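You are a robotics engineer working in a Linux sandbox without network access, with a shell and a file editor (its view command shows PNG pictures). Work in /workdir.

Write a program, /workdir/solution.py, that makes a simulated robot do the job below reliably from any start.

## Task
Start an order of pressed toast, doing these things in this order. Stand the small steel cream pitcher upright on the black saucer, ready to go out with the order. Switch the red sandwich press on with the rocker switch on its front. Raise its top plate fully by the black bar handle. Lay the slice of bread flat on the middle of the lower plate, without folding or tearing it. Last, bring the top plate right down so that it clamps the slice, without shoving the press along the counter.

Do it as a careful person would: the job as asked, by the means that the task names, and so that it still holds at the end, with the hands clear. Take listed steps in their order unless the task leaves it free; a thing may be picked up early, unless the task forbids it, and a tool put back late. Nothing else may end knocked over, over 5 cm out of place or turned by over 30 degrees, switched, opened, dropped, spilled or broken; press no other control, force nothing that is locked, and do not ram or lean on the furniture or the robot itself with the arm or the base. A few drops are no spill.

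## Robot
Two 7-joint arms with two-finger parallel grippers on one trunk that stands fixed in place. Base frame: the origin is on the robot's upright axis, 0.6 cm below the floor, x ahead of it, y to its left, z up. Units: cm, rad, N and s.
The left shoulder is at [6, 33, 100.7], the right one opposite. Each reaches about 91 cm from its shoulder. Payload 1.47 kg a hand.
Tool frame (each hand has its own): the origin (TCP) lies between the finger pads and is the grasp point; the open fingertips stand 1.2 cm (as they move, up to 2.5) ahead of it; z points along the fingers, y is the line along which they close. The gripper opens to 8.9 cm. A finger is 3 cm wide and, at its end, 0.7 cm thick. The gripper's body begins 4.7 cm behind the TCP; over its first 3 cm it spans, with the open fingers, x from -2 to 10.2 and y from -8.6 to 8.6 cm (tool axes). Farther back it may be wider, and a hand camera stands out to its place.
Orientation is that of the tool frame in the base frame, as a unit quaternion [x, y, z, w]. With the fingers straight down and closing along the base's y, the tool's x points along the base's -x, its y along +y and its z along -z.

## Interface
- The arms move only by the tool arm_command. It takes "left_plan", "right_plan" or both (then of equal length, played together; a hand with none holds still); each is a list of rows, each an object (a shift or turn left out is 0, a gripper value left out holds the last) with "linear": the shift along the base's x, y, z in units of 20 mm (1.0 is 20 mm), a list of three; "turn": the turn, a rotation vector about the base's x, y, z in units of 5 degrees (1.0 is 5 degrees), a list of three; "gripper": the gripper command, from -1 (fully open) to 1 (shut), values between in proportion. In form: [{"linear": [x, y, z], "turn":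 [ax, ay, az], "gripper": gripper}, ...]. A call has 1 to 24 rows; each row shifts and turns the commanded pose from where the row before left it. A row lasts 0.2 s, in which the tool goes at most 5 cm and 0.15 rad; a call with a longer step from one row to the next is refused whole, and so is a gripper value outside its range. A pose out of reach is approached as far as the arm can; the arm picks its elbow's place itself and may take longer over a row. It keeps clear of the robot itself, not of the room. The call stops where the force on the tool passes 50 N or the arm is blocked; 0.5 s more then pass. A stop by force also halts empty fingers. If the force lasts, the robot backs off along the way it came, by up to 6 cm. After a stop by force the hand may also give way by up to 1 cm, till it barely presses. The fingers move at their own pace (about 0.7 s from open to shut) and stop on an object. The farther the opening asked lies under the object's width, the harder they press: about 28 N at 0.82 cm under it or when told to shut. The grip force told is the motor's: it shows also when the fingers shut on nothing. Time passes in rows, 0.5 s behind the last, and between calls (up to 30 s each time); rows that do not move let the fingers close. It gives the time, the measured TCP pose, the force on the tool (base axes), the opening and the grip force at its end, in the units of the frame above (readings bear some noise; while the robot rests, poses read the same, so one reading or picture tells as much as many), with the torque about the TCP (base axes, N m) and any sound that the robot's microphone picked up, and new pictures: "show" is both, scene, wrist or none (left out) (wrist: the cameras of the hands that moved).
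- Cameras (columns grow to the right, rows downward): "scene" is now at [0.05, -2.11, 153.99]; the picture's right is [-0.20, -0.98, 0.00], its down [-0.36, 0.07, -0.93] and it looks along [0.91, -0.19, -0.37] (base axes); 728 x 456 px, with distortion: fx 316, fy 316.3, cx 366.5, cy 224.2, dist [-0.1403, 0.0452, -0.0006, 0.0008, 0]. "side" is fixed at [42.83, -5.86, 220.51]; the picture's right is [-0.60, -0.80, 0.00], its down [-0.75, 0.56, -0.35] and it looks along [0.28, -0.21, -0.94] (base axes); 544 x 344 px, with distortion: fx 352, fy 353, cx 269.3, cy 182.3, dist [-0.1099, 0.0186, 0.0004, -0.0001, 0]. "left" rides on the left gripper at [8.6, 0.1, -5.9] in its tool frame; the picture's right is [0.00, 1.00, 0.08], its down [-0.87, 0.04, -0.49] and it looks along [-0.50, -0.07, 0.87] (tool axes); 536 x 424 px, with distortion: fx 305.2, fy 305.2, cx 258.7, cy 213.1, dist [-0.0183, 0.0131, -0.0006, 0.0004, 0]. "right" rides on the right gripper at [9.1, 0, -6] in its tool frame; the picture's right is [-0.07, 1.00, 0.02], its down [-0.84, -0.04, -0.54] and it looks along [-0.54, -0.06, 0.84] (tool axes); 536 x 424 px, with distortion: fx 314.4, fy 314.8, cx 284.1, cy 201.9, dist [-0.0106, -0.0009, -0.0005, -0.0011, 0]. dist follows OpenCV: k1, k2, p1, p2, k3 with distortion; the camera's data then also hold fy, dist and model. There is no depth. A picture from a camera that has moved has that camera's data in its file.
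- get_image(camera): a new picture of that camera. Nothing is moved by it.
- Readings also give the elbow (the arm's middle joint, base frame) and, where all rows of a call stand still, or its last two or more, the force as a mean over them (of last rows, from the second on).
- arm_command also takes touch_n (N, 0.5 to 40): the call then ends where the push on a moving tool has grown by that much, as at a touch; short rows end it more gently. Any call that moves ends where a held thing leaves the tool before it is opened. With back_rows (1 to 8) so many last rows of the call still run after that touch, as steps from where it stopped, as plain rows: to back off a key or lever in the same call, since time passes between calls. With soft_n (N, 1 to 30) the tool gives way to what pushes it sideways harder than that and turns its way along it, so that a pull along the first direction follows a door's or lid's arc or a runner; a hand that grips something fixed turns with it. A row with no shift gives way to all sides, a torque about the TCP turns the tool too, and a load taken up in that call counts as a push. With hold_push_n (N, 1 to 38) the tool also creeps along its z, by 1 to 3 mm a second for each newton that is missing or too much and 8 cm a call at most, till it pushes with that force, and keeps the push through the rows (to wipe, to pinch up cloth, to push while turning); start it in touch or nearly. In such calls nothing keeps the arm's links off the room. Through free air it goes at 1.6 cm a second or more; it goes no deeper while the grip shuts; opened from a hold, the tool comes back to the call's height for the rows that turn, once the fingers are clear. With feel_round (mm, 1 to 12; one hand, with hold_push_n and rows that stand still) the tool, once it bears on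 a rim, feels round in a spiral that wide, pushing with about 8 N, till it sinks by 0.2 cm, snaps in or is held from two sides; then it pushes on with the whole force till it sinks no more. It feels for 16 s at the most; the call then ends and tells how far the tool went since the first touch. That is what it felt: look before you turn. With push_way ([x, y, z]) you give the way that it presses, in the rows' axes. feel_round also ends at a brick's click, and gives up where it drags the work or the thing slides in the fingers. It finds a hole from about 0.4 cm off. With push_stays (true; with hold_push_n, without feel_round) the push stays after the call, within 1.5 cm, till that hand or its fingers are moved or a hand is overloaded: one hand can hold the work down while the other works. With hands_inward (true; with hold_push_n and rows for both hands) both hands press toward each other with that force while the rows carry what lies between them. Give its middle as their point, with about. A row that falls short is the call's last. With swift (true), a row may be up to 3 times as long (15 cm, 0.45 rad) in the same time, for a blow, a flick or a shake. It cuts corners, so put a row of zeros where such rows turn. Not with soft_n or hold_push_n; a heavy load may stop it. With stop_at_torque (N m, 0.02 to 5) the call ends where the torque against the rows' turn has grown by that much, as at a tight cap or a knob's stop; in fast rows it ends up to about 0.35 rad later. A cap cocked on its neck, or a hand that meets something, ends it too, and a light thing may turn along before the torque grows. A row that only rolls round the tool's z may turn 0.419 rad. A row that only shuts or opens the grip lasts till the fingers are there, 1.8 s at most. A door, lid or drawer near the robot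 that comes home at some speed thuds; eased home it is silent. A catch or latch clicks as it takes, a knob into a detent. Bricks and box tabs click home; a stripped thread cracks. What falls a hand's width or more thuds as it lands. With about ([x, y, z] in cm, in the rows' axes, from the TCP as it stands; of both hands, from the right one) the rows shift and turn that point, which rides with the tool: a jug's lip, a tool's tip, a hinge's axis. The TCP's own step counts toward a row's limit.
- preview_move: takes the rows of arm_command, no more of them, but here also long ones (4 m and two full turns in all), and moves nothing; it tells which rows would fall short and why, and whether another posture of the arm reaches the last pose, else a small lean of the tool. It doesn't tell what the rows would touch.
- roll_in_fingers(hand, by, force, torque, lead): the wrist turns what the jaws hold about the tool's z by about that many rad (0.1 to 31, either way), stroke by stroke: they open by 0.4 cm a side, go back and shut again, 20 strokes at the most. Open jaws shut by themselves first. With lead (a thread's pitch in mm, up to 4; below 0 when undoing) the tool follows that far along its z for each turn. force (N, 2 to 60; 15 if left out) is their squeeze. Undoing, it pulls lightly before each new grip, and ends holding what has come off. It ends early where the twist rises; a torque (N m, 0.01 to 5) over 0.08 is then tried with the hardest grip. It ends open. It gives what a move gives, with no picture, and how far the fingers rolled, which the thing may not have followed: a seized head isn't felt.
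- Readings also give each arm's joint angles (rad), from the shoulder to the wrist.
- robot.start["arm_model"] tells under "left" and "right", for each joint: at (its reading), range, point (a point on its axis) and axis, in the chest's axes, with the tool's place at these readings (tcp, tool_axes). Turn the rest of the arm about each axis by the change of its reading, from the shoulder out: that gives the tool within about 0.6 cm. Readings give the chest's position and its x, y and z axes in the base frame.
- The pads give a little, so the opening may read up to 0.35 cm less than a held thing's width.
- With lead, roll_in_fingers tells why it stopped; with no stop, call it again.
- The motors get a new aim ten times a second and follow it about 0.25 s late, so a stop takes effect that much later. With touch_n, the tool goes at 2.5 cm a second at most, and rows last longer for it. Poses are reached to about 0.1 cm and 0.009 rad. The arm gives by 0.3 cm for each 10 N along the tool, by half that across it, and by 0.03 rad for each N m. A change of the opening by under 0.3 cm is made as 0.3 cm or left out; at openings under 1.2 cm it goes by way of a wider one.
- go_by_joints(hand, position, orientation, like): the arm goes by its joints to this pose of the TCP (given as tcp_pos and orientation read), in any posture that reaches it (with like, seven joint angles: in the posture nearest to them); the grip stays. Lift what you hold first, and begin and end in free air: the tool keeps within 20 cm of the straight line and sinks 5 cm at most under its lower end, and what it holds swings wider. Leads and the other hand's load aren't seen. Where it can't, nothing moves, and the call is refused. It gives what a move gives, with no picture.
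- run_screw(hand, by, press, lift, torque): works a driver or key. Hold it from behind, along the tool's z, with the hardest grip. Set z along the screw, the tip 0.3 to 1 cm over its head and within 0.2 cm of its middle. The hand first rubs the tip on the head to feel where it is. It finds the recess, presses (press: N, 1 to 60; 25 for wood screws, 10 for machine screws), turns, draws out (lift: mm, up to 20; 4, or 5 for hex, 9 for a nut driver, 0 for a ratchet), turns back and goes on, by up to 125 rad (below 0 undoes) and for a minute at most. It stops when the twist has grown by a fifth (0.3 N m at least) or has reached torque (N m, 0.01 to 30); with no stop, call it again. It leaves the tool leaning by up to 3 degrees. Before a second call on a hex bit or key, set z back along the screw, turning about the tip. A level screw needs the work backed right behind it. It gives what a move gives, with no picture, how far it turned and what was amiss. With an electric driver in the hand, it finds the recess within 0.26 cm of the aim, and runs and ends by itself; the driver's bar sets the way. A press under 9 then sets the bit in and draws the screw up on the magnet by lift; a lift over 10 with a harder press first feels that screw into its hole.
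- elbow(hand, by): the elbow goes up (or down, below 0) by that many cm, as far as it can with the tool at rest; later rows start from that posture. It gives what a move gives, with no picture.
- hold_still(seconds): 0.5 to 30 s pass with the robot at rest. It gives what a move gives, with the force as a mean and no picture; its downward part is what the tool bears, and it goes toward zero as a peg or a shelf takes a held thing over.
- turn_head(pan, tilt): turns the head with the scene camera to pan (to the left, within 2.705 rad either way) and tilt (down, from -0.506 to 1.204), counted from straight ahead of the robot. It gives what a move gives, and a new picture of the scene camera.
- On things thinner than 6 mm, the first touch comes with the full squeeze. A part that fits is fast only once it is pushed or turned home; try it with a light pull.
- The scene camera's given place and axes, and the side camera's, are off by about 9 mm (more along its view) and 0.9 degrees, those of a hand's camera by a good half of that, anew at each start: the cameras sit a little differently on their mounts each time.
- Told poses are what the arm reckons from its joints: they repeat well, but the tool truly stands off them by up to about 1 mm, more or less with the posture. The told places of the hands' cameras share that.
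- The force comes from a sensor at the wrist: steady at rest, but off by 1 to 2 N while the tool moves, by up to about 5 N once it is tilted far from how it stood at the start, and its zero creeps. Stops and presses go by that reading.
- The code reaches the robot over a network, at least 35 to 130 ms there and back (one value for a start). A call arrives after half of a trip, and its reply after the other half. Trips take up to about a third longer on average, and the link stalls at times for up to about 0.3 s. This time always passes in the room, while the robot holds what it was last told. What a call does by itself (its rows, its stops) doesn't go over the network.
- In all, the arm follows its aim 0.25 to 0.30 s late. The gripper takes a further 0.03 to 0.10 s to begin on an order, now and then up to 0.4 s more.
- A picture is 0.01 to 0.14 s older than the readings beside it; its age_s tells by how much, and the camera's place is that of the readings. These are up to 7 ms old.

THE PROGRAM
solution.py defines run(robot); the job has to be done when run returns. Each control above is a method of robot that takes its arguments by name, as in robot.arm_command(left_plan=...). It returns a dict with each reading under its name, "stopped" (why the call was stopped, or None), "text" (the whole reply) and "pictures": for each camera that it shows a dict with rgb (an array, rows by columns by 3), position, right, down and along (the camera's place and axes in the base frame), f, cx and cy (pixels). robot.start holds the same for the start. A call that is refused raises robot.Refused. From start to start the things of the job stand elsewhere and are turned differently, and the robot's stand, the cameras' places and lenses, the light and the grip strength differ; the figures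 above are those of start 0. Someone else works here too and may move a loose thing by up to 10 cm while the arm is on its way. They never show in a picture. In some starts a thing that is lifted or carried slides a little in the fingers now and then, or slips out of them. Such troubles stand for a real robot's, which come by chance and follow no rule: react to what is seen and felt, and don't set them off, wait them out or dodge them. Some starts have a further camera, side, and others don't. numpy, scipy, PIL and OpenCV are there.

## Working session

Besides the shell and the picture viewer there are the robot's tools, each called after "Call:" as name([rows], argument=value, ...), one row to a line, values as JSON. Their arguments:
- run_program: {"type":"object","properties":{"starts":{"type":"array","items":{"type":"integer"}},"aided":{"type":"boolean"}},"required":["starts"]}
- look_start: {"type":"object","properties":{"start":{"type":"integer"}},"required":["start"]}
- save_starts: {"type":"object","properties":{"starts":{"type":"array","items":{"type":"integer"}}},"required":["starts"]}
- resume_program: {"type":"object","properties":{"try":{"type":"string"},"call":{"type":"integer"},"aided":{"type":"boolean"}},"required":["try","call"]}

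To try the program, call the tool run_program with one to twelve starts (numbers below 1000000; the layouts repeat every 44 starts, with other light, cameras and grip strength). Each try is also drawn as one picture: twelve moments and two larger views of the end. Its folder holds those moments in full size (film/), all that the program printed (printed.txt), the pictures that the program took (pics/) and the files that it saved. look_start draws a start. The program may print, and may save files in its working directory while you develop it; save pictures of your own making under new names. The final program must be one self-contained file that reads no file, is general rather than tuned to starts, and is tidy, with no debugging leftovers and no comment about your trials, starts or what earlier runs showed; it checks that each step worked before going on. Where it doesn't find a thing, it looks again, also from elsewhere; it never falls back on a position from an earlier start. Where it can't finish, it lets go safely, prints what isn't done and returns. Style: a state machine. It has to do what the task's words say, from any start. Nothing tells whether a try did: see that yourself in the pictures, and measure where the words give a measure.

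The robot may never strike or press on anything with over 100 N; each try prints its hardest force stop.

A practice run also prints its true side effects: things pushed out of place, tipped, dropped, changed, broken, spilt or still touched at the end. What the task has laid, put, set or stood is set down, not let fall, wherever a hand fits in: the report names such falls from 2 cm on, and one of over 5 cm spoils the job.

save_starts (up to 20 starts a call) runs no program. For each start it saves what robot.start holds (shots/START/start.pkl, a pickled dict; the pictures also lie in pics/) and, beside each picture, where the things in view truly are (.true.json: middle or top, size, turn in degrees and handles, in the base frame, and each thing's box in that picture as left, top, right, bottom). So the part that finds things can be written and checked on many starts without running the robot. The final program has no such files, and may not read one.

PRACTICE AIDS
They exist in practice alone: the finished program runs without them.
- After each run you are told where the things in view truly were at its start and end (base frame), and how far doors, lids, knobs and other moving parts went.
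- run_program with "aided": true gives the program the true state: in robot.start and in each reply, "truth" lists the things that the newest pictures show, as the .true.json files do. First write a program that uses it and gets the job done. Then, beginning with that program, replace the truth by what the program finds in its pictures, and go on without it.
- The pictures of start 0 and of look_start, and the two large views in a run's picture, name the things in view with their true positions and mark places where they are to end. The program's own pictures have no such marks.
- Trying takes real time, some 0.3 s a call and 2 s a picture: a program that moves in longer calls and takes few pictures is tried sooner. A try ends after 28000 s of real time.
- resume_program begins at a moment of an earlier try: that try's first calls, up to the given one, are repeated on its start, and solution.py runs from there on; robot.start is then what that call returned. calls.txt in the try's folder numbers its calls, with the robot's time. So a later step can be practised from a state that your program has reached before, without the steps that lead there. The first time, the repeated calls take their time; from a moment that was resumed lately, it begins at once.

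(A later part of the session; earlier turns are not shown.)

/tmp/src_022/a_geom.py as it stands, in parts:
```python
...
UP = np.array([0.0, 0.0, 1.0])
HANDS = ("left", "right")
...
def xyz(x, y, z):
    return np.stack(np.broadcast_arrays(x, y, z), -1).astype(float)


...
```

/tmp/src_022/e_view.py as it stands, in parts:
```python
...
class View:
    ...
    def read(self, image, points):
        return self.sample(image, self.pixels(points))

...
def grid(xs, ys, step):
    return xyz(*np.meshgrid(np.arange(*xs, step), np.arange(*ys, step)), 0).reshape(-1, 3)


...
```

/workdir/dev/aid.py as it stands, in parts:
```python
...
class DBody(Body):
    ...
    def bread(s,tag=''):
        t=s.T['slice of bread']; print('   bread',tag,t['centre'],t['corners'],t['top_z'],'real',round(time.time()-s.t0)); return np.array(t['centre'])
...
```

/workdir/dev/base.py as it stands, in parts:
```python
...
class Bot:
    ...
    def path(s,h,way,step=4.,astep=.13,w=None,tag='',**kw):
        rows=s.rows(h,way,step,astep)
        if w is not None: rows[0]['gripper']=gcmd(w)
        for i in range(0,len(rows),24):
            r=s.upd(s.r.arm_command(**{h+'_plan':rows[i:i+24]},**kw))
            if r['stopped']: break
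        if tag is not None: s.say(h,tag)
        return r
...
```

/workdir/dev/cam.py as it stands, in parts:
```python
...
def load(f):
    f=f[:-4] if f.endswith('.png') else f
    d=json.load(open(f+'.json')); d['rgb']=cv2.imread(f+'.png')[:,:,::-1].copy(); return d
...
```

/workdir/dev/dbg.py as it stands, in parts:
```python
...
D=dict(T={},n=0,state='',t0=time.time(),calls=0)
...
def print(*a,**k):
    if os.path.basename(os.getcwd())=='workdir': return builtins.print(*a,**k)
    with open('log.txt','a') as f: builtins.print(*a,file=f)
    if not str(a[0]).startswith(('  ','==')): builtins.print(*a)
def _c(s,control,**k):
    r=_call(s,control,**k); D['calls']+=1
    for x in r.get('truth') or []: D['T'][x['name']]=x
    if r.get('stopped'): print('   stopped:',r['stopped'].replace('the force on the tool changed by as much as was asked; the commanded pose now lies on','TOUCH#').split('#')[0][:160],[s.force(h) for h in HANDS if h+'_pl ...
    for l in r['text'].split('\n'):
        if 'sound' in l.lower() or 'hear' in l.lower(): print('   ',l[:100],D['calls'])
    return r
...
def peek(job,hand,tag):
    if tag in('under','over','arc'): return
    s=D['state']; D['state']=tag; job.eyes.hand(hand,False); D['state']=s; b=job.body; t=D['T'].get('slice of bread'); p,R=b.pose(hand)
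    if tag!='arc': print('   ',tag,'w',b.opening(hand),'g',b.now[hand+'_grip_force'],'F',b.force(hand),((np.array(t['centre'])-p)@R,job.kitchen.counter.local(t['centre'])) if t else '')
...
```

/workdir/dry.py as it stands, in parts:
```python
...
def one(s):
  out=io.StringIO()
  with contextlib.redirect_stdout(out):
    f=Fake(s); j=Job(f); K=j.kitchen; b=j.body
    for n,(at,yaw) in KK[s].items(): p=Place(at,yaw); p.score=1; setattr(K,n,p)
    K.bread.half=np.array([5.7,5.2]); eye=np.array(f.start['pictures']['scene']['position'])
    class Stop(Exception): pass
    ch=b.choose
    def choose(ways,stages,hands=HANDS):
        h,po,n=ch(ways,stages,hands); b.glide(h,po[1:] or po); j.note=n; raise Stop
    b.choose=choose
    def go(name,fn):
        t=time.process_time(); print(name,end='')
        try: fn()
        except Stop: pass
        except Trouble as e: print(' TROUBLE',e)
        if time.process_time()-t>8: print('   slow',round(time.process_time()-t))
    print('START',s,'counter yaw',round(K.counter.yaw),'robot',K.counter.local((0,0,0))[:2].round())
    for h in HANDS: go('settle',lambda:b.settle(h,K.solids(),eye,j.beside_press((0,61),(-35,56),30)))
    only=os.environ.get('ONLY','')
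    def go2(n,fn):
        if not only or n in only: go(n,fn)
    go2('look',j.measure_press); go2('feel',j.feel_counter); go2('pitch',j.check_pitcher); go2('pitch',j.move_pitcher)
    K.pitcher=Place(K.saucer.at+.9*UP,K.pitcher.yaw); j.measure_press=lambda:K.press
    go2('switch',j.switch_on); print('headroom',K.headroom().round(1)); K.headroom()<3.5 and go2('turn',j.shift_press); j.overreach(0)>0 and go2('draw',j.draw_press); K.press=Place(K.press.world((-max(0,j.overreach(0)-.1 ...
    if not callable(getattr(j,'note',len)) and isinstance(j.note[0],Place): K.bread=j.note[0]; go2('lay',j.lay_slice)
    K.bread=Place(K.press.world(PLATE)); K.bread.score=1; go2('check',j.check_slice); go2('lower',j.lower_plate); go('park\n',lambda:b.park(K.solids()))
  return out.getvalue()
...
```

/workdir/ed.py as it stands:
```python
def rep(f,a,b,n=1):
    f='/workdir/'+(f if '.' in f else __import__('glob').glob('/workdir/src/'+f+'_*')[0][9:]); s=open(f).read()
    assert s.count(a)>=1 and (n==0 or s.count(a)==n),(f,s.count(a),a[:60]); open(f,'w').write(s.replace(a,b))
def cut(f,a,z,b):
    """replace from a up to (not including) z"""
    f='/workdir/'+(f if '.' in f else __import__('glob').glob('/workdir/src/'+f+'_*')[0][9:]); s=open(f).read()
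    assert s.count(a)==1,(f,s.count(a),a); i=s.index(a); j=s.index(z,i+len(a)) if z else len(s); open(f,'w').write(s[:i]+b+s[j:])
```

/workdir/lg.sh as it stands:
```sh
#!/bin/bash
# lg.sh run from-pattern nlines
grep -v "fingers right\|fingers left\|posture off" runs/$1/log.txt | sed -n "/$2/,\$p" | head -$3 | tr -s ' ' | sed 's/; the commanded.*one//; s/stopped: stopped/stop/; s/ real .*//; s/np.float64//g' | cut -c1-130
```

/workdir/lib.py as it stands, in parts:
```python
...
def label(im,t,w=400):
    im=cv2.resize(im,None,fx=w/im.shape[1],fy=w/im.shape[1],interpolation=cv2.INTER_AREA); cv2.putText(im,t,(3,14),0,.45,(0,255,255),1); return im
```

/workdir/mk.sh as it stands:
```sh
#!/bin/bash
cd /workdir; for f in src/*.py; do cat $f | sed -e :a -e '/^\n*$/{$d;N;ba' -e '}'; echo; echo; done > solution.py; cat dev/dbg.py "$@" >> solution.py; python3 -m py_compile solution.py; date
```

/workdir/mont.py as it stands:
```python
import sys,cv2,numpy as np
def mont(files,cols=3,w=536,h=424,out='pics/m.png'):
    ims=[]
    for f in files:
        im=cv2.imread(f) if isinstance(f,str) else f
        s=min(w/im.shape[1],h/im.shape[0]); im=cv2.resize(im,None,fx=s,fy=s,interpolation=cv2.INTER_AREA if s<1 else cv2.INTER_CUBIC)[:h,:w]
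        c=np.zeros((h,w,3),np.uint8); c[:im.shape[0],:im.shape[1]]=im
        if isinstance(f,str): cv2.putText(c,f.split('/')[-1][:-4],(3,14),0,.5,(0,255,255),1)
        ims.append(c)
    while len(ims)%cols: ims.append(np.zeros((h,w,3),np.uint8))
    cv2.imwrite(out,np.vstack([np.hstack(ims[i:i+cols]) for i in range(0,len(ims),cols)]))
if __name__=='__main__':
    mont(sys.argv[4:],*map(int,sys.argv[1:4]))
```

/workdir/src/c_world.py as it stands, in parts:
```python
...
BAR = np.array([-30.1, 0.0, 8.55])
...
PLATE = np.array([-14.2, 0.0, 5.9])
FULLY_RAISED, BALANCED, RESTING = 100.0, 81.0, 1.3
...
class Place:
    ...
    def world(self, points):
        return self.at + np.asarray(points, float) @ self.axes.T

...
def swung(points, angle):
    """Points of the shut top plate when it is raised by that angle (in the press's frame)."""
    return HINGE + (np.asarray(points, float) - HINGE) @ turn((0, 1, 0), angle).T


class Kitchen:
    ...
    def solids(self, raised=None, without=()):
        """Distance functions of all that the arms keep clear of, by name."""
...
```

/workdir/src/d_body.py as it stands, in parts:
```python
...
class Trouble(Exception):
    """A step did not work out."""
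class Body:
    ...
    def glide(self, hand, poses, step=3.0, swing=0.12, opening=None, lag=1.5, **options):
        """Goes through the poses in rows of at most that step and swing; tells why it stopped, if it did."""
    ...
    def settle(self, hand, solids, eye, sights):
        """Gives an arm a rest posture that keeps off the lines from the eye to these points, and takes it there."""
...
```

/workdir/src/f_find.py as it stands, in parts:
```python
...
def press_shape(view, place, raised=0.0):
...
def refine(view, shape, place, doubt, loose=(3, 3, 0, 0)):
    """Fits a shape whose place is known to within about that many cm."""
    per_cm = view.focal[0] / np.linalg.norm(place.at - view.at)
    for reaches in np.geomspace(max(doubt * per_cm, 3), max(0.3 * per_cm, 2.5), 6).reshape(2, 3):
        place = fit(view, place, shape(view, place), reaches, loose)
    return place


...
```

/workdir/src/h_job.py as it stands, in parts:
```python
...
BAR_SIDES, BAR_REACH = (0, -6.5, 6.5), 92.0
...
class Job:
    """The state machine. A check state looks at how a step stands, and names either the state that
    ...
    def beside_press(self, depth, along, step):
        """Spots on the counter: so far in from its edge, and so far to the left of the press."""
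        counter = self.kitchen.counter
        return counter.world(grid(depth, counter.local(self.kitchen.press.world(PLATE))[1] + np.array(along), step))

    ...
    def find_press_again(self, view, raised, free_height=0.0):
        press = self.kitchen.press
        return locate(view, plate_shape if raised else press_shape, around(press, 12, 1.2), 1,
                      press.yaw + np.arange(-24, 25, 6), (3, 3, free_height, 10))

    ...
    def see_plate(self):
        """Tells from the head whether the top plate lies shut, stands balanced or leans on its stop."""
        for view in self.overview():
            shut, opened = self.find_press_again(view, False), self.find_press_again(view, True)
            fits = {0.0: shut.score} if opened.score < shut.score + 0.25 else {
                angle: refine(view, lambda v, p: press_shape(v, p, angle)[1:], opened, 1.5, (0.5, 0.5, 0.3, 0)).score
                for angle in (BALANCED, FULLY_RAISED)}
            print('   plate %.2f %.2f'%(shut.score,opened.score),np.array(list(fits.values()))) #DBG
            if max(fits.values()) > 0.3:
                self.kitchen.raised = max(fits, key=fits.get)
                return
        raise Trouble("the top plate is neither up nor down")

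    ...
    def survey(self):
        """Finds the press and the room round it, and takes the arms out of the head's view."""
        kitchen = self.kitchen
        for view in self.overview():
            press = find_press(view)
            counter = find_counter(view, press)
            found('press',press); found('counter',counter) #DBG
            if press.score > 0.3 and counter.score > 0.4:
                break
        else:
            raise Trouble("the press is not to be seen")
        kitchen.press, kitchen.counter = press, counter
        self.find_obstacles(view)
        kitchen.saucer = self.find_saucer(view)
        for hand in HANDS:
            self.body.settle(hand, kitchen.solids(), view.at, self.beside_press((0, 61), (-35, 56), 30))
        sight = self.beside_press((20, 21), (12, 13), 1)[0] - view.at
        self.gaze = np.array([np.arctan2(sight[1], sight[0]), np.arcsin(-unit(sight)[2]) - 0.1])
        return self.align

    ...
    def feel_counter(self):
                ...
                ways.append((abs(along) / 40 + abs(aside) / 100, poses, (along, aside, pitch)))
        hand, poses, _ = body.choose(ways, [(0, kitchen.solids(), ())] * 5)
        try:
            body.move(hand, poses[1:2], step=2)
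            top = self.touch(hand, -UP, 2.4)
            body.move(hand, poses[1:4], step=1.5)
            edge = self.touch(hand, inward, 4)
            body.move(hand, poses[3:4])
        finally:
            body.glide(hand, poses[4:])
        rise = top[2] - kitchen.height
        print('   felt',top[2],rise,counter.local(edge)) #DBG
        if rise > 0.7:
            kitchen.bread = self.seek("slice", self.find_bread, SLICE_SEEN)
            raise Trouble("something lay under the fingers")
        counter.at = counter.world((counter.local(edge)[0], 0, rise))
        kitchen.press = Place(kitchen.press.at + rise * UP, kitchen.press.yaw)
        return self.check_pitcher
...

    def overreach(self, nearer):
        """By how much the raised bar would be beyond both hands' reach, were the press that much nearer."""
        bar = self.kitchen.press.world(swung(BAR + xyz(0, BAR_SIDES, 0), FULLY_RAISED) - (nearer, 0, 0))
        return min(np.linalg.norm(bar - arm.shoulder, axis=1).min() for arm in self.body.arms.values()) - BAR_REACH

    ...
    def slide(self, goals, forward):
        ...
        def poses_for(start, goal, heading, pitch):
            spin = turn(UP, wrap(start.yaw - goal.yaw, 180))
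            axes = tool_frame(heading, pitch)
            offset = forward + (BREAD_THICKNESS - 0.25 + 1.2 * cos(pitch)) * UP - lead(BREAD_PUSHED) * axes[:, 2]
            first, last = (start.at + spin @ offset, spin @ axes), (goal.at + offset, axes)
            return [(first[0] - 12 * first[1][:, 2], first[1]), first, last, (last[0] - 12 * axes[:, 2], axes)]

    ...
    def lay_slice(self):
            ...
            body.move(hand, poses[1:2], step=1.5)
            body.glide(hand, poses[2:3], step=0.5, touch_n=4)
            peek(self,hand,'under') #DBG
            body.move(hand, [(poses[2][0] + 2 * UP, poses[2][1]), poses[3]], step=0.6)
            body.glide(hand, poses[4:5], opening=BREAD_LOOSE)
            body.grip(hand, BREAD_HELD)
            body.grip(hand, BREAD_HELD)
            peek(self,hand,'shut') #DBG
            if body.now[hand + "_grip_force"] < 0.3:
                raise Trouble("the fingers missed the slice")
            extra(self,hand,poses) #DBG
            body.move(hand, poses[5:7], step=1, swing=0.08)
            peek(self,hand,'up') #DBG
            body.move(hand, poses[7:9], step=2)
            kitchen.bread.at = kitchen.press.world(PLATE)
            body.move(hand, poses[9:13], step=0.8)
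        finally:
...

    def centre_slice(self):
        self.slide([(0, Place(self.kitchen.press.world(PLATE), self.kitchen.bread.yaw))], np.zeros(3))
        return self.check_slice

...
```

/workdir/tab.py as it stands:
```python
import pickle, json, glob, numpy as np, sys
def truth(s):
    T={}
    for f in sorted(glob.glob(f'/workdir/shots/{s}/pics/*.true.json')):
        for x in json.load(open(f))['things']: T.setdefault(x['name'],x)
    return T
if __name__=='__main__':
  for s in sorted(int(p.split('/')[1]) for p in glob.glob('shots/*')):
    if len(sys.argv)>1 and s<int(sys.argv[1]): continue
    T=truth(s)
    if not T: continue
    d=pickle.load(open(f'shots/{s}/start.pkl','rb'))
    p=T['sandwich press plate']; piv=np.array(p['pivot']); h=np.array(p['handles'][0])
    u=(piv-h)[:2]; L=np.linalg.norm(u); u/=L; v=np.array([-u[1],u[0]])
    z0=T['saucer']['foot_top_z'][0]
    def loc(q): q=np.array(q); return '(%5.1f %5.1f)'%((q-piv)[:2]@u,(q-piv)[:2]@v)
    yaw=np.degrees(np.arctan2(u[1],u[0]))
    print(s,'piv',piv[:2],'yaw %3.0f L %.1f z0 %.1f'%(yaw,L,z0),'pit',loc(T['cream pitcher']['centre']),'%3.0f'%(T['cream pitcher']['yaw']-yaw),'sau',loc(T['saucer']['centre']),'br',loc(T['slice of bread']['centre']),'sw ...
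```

```bash
cd /workdir && for d in runs/029* runs/032*; do echo $(basename $d) $(grep -h -A1 "slid \[" $d/log.txt|head -2 | cut -c1-45) $(grep -h -B2 "slid \[" $d/log.txt|head -1 | cut -c1-56); done; grep -h "FIXED\|refused\|POSTURE\|no route" runs/032*/log.txt | cut -c1-150; grep -h "== lay_slice\|== check_lowered" runs/032*/log.txt | awk '{print $2,$6}' | tr '\n' ' '
```

```text
029_start0 slid [-0.1 0.2 0.6] fingers right [-0.2 0.48 0.55] 0.66 fingers right [-0.23 0.43 0.61] 0.88
029_start16 slid [1.3 0.1 1.5] fingers left [ 0.33 0.91 -1.17] 0.84 fingers left [ 0.3 0.89 -1.15] 0.83
029_start2 slid [1.1 0.1 1.7] fingers left [-1.27 -0.9 1.04] 0.38 fingers left [-0.09 -0.38 -0.62] 0.83
029_start3 slid [1.1 0. 1.7] fingers left [ 0.08 -0.48 0.01] 0.56 fingers left [ 1.17 -0.98 -1.09] 0.3
029_start4 slid [ 0.7 -0.5 1.4] fingers right [ 0.65 0.01 -0.54] 0.56 fingers right [ 0.58 -0.02 -0.38] 0.59
029_start57 slid [ 0.4 -0.7 1.9] fingers left [ 0.5 0.4 -0.46] 0.54 fingers left [ 0.49 0.41 -0.39] 0.53
029_start6 slid [0.6 0.2 1.7] fingers right [-0.4 0.11 0.34] 0.73 fingers right [-0.42 0.14 0.42] 0.63
029_start7 slid [1.1 0.3 1.2] fingers left [0.04 0.39 0.12] 0.46 fingers left [0.05 0.37 0.12] 0.49
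032_start10 slid [-0.3 -0.2 1. ] fingers left [ 0.46 -0.16 -0.49] 0.92 fingers left [ 0.46 -0.16 -0.46] 0.91
032_start11 slid [ 0.5 -0.7 1.1] fingers left [ 0.5 -0.37 -0.18] 0.63 fingers left [ 0.49 -0.34 -0.17] 0.57
032_start12 slid [0.1 0.3 1.7] fingers right [-0.11 0.14 0.78] 0.52 fingers right [-0.12 0.1 0.75] 0.64
032_start14 slid [ 1. -0.1 1.5] fingers right [ 0.91 0.32 -0.89] 0.55 fingers right [ 0.91 0.29 -0.83] 0.79
032_start16 slid [0.8 0.7 0.9] fingers left [ 0.29 0.92 -1.18] 0.47 fingers left [ 0.29 0.91 -1.15] 0.65
032_start18 slid [ 0.6 -0.9 1.2] fingers right [-0.1 -0.08 -0.65] 0.78 fingers right [-0.64 0.12 -0.08] 0.35
032_start5 slid [ 1. -0.4 1.3] fingers right [-0.4 0.28 0.95] 0.58 fingers right [-0.39 0.3 1. ] 0.6
032_start6 slid [0.8 0.2 1.7] fingers right [-0.42 0.11 0.26] 0.74 fingers right [-0.39 0.16 0.34] 0.58
032_start8 slid [ 0.5 -0.7 0.9] fingers right [ 0.37 0.09 -0.66] 0.59 fingers right [ 0.35 0.07 -0.94] 0.38
032_start9 slid [ 0.7 -1.1 1.1] fingers right [ 0.28 0.41 -0.61] 0.59 fingers right [ 0.29 0.38 -0.62] 0.63
   POSTURE 16 16 [ 0.24 -0.92 -0.41  1.86  0.    1.5   0.  ] [ 0.44 -0.13 -0.1   0.01 -0.3  -0.05  0.27]
   POSTURE 24 24 [ 1.25 -0.01 -0.37  2.36  2.12 -1.26  0.74] [ 0.43  0.   -0.44 -0.   -0.   -0.01  0.  ]
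   POSTURE 24 24 [ 1.25 -0.02 -0.37  2.37  2.12 -1.26  0.74] [ 0.42  0.01 -0.42 -0.01  0.   -0.01  0.  ]
   POSTURE 16 16 [ 0.59 -0.03  0.93  2.15 -1.06  1.15  0.41] [-0.31 -0.01  0.3   0.    0.01 -0.01 -0.01]
   POSTURE 16 16 [ 0.24 -0.92 -0.41  1.86  0.    1.5   0.  ] [ 0.44 -0.13 -0.1   0.01 -0.3  -0.05  0.28]
   POSTURE 24 24 [-0.45 -1.37 -0.01  2.44 -0.21  1.37  0.26] [ 1.01 -0.49 -0.1   0.4   2.44  2.74 -2.3 ]
   POSTURE 24 24 [ 1.46 -0.   -0.38  2.31  2.2  -1.35  0.75] [ 0.45  0.   -0.45 -0.    0.   -0.   -0.  ]
lay_slice 220.4 lay_slice 278.2 check_lowered 351.3 lay_slice 207.1 check_lowered 285.5 lay_slice 183.9 check_lowered 253.8 lay_slice 214.9 check_lowered 279.7 lay_slice 243.9 check_lowered 324.7 lay_slice 173.4 lay_slice 231.1 check_lowered 306.7 lay_slice 187.0 check_lowered 256.9 lay_slice 252.8 check_lowered 324.1 lay_slice 202.3 check_lowered 275.6 lay_slice 201.9 check_lowered 288.2 
```

```bash
cd /workdir && cat > /tmp/e.py <<'EOF'
import sys; sys.path.insert(0,'/workdir')
from ed import *
cut('h','''            shut, opened = self.find_press_again''','''            if max(fits.values()) > 0.3:''','''            top = view.read(view.red, self.kitchen.press.world(grid((-20, -6), (-10, 11), 2) + 12 * UP))
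            shut = np.mean(top > 0.6) > 0.45
            press = self.find_press_again(view, not shut)
            fits = {0.0: press.score} if shut else {
                angle: refine(view, lambda v, p: press_shape(v, p, angle)[1:], press, 1.5, (0.5, 0.5, 0.3, 0)).score
                for angle in (BALANCED, FULLY_RAISED)}
            print('   plate %.2f %.2f'%(np.mean(top > 0.6),press.score),np.array(list(fits.values()))) #DBG
''')
rep('h','if max(fits.values()) > 0.3:','if max(fits.values()) > 0.27:')
rep('h','''        for hand in HANDS:
            self.body.settle(hand, kitchen.solids(), view.at, self.beside_press((0, 61), (-35, 56), 30))
''','''        sights = np.vstack([self.beside_press((0, 61), (-35, 56), 30), self.raised_bar()])
        for hand in HANDS:
            self.body.settle(hand, kitchen.solids(), view.at, sights)
''')
rep('h','''    def overreach(self, nearer):
        """By how much the raised bar would be beyond both hands' reach, were the press that much nearer."""
        bar = self.kitchen.press.world(swung(BAR + xyz(0, BAR_SIDES, 0), FULLY_RAISED) - (nearer, 0, 0))
''','''    def raised_bar(self):
        return self.kitchen.press.world(swung(BAR + xyz(0, BAR_SIDES, 0), FULLY_RAISED))

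    def overreach(self, nearer):
        """By how much the raised bar would be beyond both hands' reach, were the press that much nearer."""
        bar = self.raised_bar() - nearer * self.kitchen.press.axes[:, 0]
''')
rep('h','BREAD_THICKNESS - 0.25 + 1.2','BREAD_THICKNESS - 0.35 + 1.2')
rep('dry.py','j.beside_press((0,61),(-35,56),30)','np.vstack([j.beside_press((0,61),(-35,56),30),j.raised_bar()])')
EOF
python3 /tmp/e.py; export OMP_NUM_THREADS=1 OPENBLAS_NUM_THREADS=1; ONLY=none python3 dry.py | grep "settle" | cut -c1-90; grep -n "" runs/032_start18/calls.txt | sed -n 98,110p | cut -c1-200; cat dev/x2.py
```

```text
settle   rest left 0.38 26.8 10.6 [-0.27 -0.48 -0.11  1.76  0.    1.52  0.  ]
settle   rest right 1.14 15.7 6.4 [ 0.29 -0.61 -0.02  1.45  0.    0.69  0.  ]
settle   rest left 0.51 22.8 10.7 [ 0.3  -0.44 -0.59  1.52  0.    0.72  0.  ]
settle   rest right 1.17 11.5 10.9 [ 1.16 -0.35 -0.22  1.33  0.    0.5   0.  ]
settle   rest left 0.45 22.3 16.7 [ 0.51 -0.48 -0.29  1.61  0.    0.69  0.  ]
settle   rest right 1.06 12.6 11.7 [ 1.16 -0.35 -0.22  1.33  0.    0.5   0.  ]
settle   rest left 1.43 31.2 3.6 [-0.23 -0.33  0.18  1.77  0.    1.29  0.  ]
settle   rest right 2.05 4.5 14.1 [ 0.29 -0.61 -0.02  1.45  0.    0.69  0.  ]
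settle   rest left 1.05 29.1 4.6 [-0.23 -0.33  0.18  1.77  0.    1.29  0.  ]
settle   rest right 2.11 6.2 11.9 [-0.41 -0.8   0.03  1.63  0.    1.02  0.  ]
settle   rest left 0.91 13.7 12.9 [ 1.26 -0.65 -0.21  1.42  0.    0.78  0.  ]
settle   rest right 2.75 5.2 5.1 [ 0.41 -0.11  0.25  1.34  0.    0.51  0.  ]
settle   rest left 0.49 21.3 15.1 [ 0.3  -0.44 -0.59  1.52  0.    0.72  0.  ]
settle   rest right 2.35 7.4 6.5 [-0.77 -0.5   0.59  1.92  0.    0.7   0.  ]
settle   rest left 1.62 31.3 3.3 [-0.23 -0.33  0.18  1.77  0.    1.29  0.  ]
settle   rest right 2.31 3.5 12.4 [ 0.29 -0.61 -0.02  1.45  0.    0.69  0.  ]
settle   rest left 1.33 33.7 4.0 [-0.61 -0.06 -0.06  1.46  0.    1.24  0.  ]
settle   rest right 3.1 3.0 7.5 [-0.41 -0.8   0.03  1.63  0.    1.02  0.  ]
settle   rest left 0.48 21.3 18.0 [ 0.51 -0.48 -0.29  1.61  0.    0.69  0.  ]
settle   rest right 1.14 13.0 9.0 [ 1.16 -0.35 -0.22  1.33  0.    0.5   0.  ]
settle   rest left 0.49 20.8 18.2 [ 0.51 -0.48 -0.29  1.61  0.    0.69  0.  ]
settle   rest right 1.27 11.8 8.6 [ 1.16 -0.35 -0.22  1.33  0.    0.5   0.  ]
settle   rest left 0.59 20.1 14.9 [ 1.26 -0.65 -0.21  1.42  0.    0.78  0.  ]
settle   rest right 0.79 17.2 9.9 [ 0.56 -0.48 -0.08  1.43  0.    0.73  0.  ]
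settle   rest left 0.53 21.8 11.0 [ 0.3  -0.44 -0.59  1.52  0.    0.72  0.  ]
settle   rest right 2.02 7.9 9.0 [-0.77 -0.5   0.59  1.92  0.    0.7   0.  ]
settle   rest left 0.47 21.7 17.2 [ 0.51 -0.48 -0.29  1.61  0.    0.69  0.  ]
settle   rest right 1.21 11.2 10.8 [ 1.16 -0.35 -0.22  1.33  0.    0.5   0.  ]
settle   rest left 0.88 34.1 5.0 [-0.04 -0.39 -0.07  2.15  0.    1.2   0.  ]
settle   rest right 2.71 4.9 7.9 [-0.13 -0.82  0.05  1.34  0.    0.74  0.  ]
settle   rest left 0.5 21.5 14.3 [ 0.3  -0.44 -0.59  1.52  0.    0.72  0.  ]
settle   rest right 1.33 12.4 7.2 [ 0.98 -0.38  0.01  1.32  0.    0.42  0.  ]
settle   rest left 0.52 25.3 11.1 [ 0.45 -0.7  -0.56  1.35  0.    1.63  0.  ]
settle   rest right 2.13 10.2 6.0 [-0.77 -0.5   0.59  1.92  0.    0.7   0.  ]
settle   rest left 0.89 33.3 4.9 [-0.23 -0.33  0.18  1.77  0.    1.29  0.  ]
settle   rest right 3.18 1.7 10.6 [-0.41 -0.8   0.03  1.63  0.    1.02  0.  ]
settle   rest left 1.15 11.3 10.3 [ 1.26 -0.65 -0.21  1.42  0.    0.78  0.  ]
settle   rest right 1.94 27.7 3.1 [-0.17 -0.32 -0.2   2.1   0.    1.07  0.  ]
98:98 185.8 s arm_command
99:99 188.2 s arm_command
100:100 190.2 s arm_command
101:101 191.6 s arm_command
102:102 192.6 s arm_command
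103:103 193.4 s arm_command
104:104 193.4 s get_image
105:105 195.1 s arm_command
106:106 195.9 s arm_command
107:107 197.7 s arm_command
108:108 199.5 s arm_command
109:109 201.5 s go_by_joints
110:110 203.2 s go_by_joints


def run(robot):
    R=pickle.load(open('/workdir/resume.pkl','rb'))
    D['R']=R; robot.start={**R['start'],**robot.start}
    j=Job(robot); resumed(j); entered(j,j.lower_plate); b=j.body; K=j.kitchen; h='right'; arm=b.arms[h]
    b.grip(h,BAR_FREE); q0=b.joints(h); print('  ',q0,b.joints('left'),b.pose('left')[0],b.now['left_elbow'])
    def go(q,like=True):
        p,A=arm.pose(np.array([q]))
        try: r=b.call('go_by_joints',hand=h,position=p[0].tolist(),orientation=Rotation.from_matrix(A[0]).as_quat().tolist(),**({'like':list(map(float,q))} if like else {}))
        except robot.Refused as e: return 'REFUSED %s'%p[0].round(0)
        return '%s off %s'%(p[0].round(0),(q-b.joints(h)).round(1) if np.abs(q-b.joints(h)).max()>.1 else 0)
    exec(open('/workdir/X').read())
```

```bash
cd /workdir && cat > /tmp/e.py <<'EOF'
import sys; sys.path.insert(0,'/workdir')
from ed import *
rep('dev/dbg.py','''    for l in r['text'].split''','''    if 'left the tool' in (r.get('stopped') or ''): peek(D['job'],[h for h in HANDS if h+'_plan' in k][0],'lost')
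    for l in r['text'].split''')
EOF
python3 /tmp/e.py; cat > dev/x4.py <<'EOF'


def troubled(): D['tr']=9
Job.lower_plate=lambda s:None
EOF
./mk.sh dev/x4.py; cp runs/032_start18/s092.pkl resume.pkl
```

```text
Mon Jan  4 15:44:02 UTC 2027
```

Call:
resume_program(try="032_start18", call=92, aided=true)

```text
start 18: the program ran to its end; ended at 219 s after 25 calls; force stops 0; side effects: none; picture: runs/033_start18/film.png
truly, at the start (base frame, cm): cream pitcher middle [61.8, -50.0, 95.0], turned 57.0 degrees; saucer middle [65.3, -29.7, 91.6], turned -147.0 degrees; sandwich press switch middle [21.9, -63.6, 93.3], turned to -7.0 degrees (shut -7.0, open 7.0); sandwich press plate middle [37.6, -61.0, 99.8], turned to -0.0 degrees (shut 0.0, open 100.0); slice of bread middle [52.6, -41.9, 91.1]
truly, at the end (base frame, cm): cream pitcher middle [66.5, -28.4, 95.9], turned 62.0 degrees; saucer middle [65.3, -29.7, 91.6], turned -147.0 degrees; sandwich press switch middle [21.9, -63.6, 93.2], turned to 7.0 degrees (shut -7.0, open 7.0); sandwich press plate middle [52.9, -71.5, 111.1], turned to 100.0 degrees (shut 0.0, open 100.0); slice of bread middle [38.2, -61.4, 97.0]; second sandwich press plate top [38.1, -61.3, 96.3], turned -125.0 degrees; sandwich press middle [39.5, -62.3, 93.8], turned -125.0 degrees
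truly, parts that move: sandwich press switch turns from -7 (shut) to 7 (open) degrees: -7 at the start, -7 to 7 on the way, 7 at the end; sandwich press plate turns from 0 (shut) to 100 (open) degrees: -0 at the start, -0 to 100 on the way, 100 at the end; oat ring knob turns from 0 (shut) to 300 (open) degrees: 0 at the start, 0 to 0 on the way, 0 at the end; soup drawer slides from 0 (shut) to 340 (open) mm: 0 at the start, 0 to 0 on the way, 0 at the end; soup kettle heat dial turns from 210 (shut) to 0 (open) degrees: 210 at the start, 210 to 210 on the way, 210 at the end; cereal drawer slides from 0 (shut) to 340 (open) mm: 0 at the start, 0 to 0 on the way, 0 at the end; corn flake knob turns from 0 (shut) to 300 (open) degrees: 0 at the start, 0 to 0 on the way, 0 at the end
Done: the pitcher is on the saucer, and the press is on and shut on the slice.
```

```bash
cd /workdir && ./lg.sh 033_start18 '== lay' 20; ls runs/032_start18/pics | sed -n 15,30p | tr '\n' ' '; ls runs/032_start18/v*shut* runs/032_start10/v*shut* runs/033_start18/v*; cat > t15.py <<'EOF'
from lib import *
fs=sum([sorted(glob.glob(a)) for a in sys.argv[1:]],[])
mont([label(pickle.load(open(f,'rb'))['rgb'][:,:,::-1].copy(),f[5:-4].replace('_start',':'),400) for f in fs],3,400,316)
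EOF
python3 t15.py 'runs/032_start18/v*shut*' 'runs/033_start18/v*shut*' 'runs/032_start10/v*shut*' 'runs/033_start18/v*_up*'
```

```text
== lay_slice call 92 t 173.5
 POSTURE 24 24 [ 1.25 -0.01 -0.37 2.36 2.12 -1.26 0.74] [ 0.45 0. -0.45 -0. -0. -0.01 -0. ]
 LED off [ 0.45 0. -0.45 -0. -0. -0.01 -0. ]
 chose right 0.28 [(0, 20, 90, 0, 7)] [ 1.25 -0.01 -0.37 2.36 2.12 -1.26 0.74]
 found slice <[ 43.55 -32.54 90.53] -49.0> 0.96 [5.97 5.38] err [-0.45 0.16 0.15] -1.5
 shut w 0.96 g 2.7 F [ 0. -0.1 0.1] (array([-0.05, -0.01, 5.69]), array([ 3.31, 43.41, 1.27]))
 up w 0.93 g 1.5 F [ 0.2 -0.1 -0.7] (array([-0.02, 1.53, 5.62]), array([13.01, 43.37, 6.47]))
== check_slice call 111 t 209.7
 chose right 0.39 [(-15, 70)] [ 0.09 -0.49 -0.08 2.26 2.37 -1.13 -1.76]
 found press <[ 49.12 -69.08 90.53] -35.0> 0.66 err [ 0.02 -0.08 0.08] -0.2
 found slice <[ 38.01 -61.51 96.43] -35.0> 1.00 [5.73 5.46] err [-0.19 -0.11 0.05] -1.8
== <lambda> call 114 t 212.9
Done: the pitcher is on the saucer, and the press is on and shut on the slice.
023_right.json 023_right.png 029_right.json 029_right.png 036_right.json 036_right.png 045_right.json 045_right.png 050_right.json 050_right.png 056_right.json 056_right.png 064_right.json 064_right.png 069_scene.json 069_scene.png runs/032_start10/v22_shut_right.pkl
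runs/032_start10/v27_shut_right.pkl
runs/032_start18/v19_shut_right.pkl
runs/032_start18/v24_shut_right.pkl
runs/033_start18/v01_lay_slice_right.pkl
runs/033_start18/v02_shut_right.pkl
runs/033_start18/v03_up_right.pkl
runs/033_start18/v04_check_slice_right.pkl
```

View /workdir/pics/m.png

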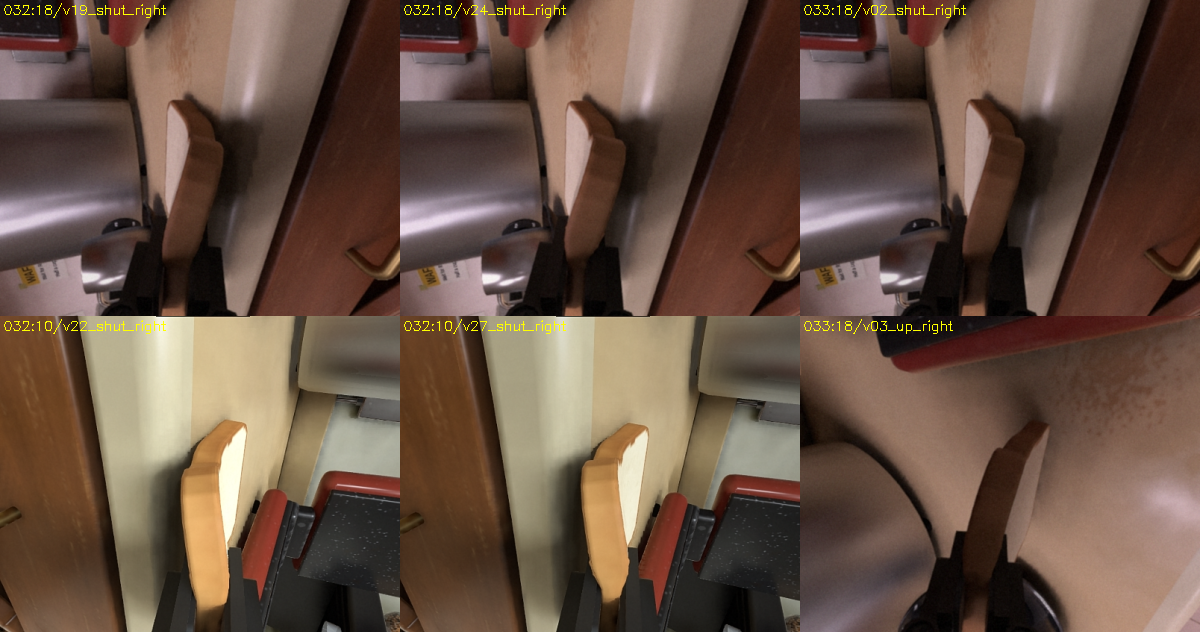

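```bash
cd /workdir && cat > /tmp/e.py <<'EOF'
import sys; sys.path.insert(0,'/workdir')
from ed import *
cut('h','''            if body.now[hand + "_grip_force"] < 0.3:''','''        finally:
            loosen''','''            self.carry(hand, poses[5:7], step=1, swing=0.08)
            peek(self,hand,'up') #DBG
            self.carry(hand, poses[7:9], step=2)
            kitchen.bread.at = kitchen.press.world(PLATE)
            self.carry(hand, poses[9:13], step=0.8)
''')
rep('h','''    def centre_slice(self):''','''    def carry(self, hand, poses, **options):
        """Takes the pinched slice through these poses; after a stop it goes on, if the slice is still held and nothing is in the way."""
        body = self.body
        for pose in poses:
            for last_try in (False, False, True):
                if body.now[hand + "_grip_force"] < 0.3:
                    raise Trouble("the slice is not between the fingers")
                stopped = body.glide(hand, [pose], **options)
                if not stopped:
                    break
                if last_try or "left the tool" not in stopped:
                    raise Trouble(stopped)

    def centre_slice(self):''')
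EOF
python3 /tmp/e.py; ./mk.sh; grep -n -A32 "def lay_slice" src/h_job.py
```

```text
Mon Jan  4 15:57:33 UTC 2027
625:    def lay_slice(self):
626-        """Scoops the overhang up till it lies flat on the lower finger and pinches it, pushes the slice back
627-        from the edge, lifts it till it hangs, lands its far edge on the plate and lowers the rest."""
628-        kitchen, body = self.kitchen, self.body
629-        hand, poses, _ = body.choose(*self.carry_ways(kitchen.bread))
630-        seen = self.find_bread(self.eyes.hand(hand), around(kitchen.bread, 4, 0.8))
631-        found('slice',seen) #DBG
632-        if seen.score < SLICE_SEEN or apart(seen, kitchen.bread) > 1.5:
633-            raise Trouble("the slice is not where it was")
634-        try:
635-            body.move(hand, poses[1:2], step=1.5)
636-            body.glide(hand, poses[2:3], step=0.5, touch_n=4)
637-            peek(self,hand,'under') #DBG
638-            body.move(hand, [(poses[2][0] + 2 * UP, poses[2][1]), poses[3]], step=0.6)
639-            body.glide(hand, poses[4:5], opening=BREAD_LOOSE)
640-            body.grip(hand, BREAD_HELD)
641-            body.grip(hand, BREAD_HELD)
642-            peek(self,hand,'shut') #DBG
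643-            self.carry(hand, poses[5:7], step=1, swing=0.08)
644-            peek(self,hand,'up') #DBG
645-            self.carry(hand, poses[7:9], step=2)
646-            kitchen.bread.at = kitchen.press.world(PLATE)
647-            self.carry(hand, poses[9:13], step=0.8)
648-        finally:
649-            loosen, draw, lift = np.diff([pose[0] for pose in poses[12:]], axis=0)
650-            body.glide(hand, body.shifted(hand, loosen), opening=BREAD_LOOSE)
651-            body.glide(hand, body.shifted(hand, draw), step=0.6)
652-            body.glide(hand, body.shifted(hand, lift), step=2)
653-        return self.check_slice
654-
655-    def carry(self, hand, poses, **options):
656-        """Takes the pinched slice through these poses; after a stop it goes on, if the slice is still held and nothing is in the way."""
657-        body = self.body
```

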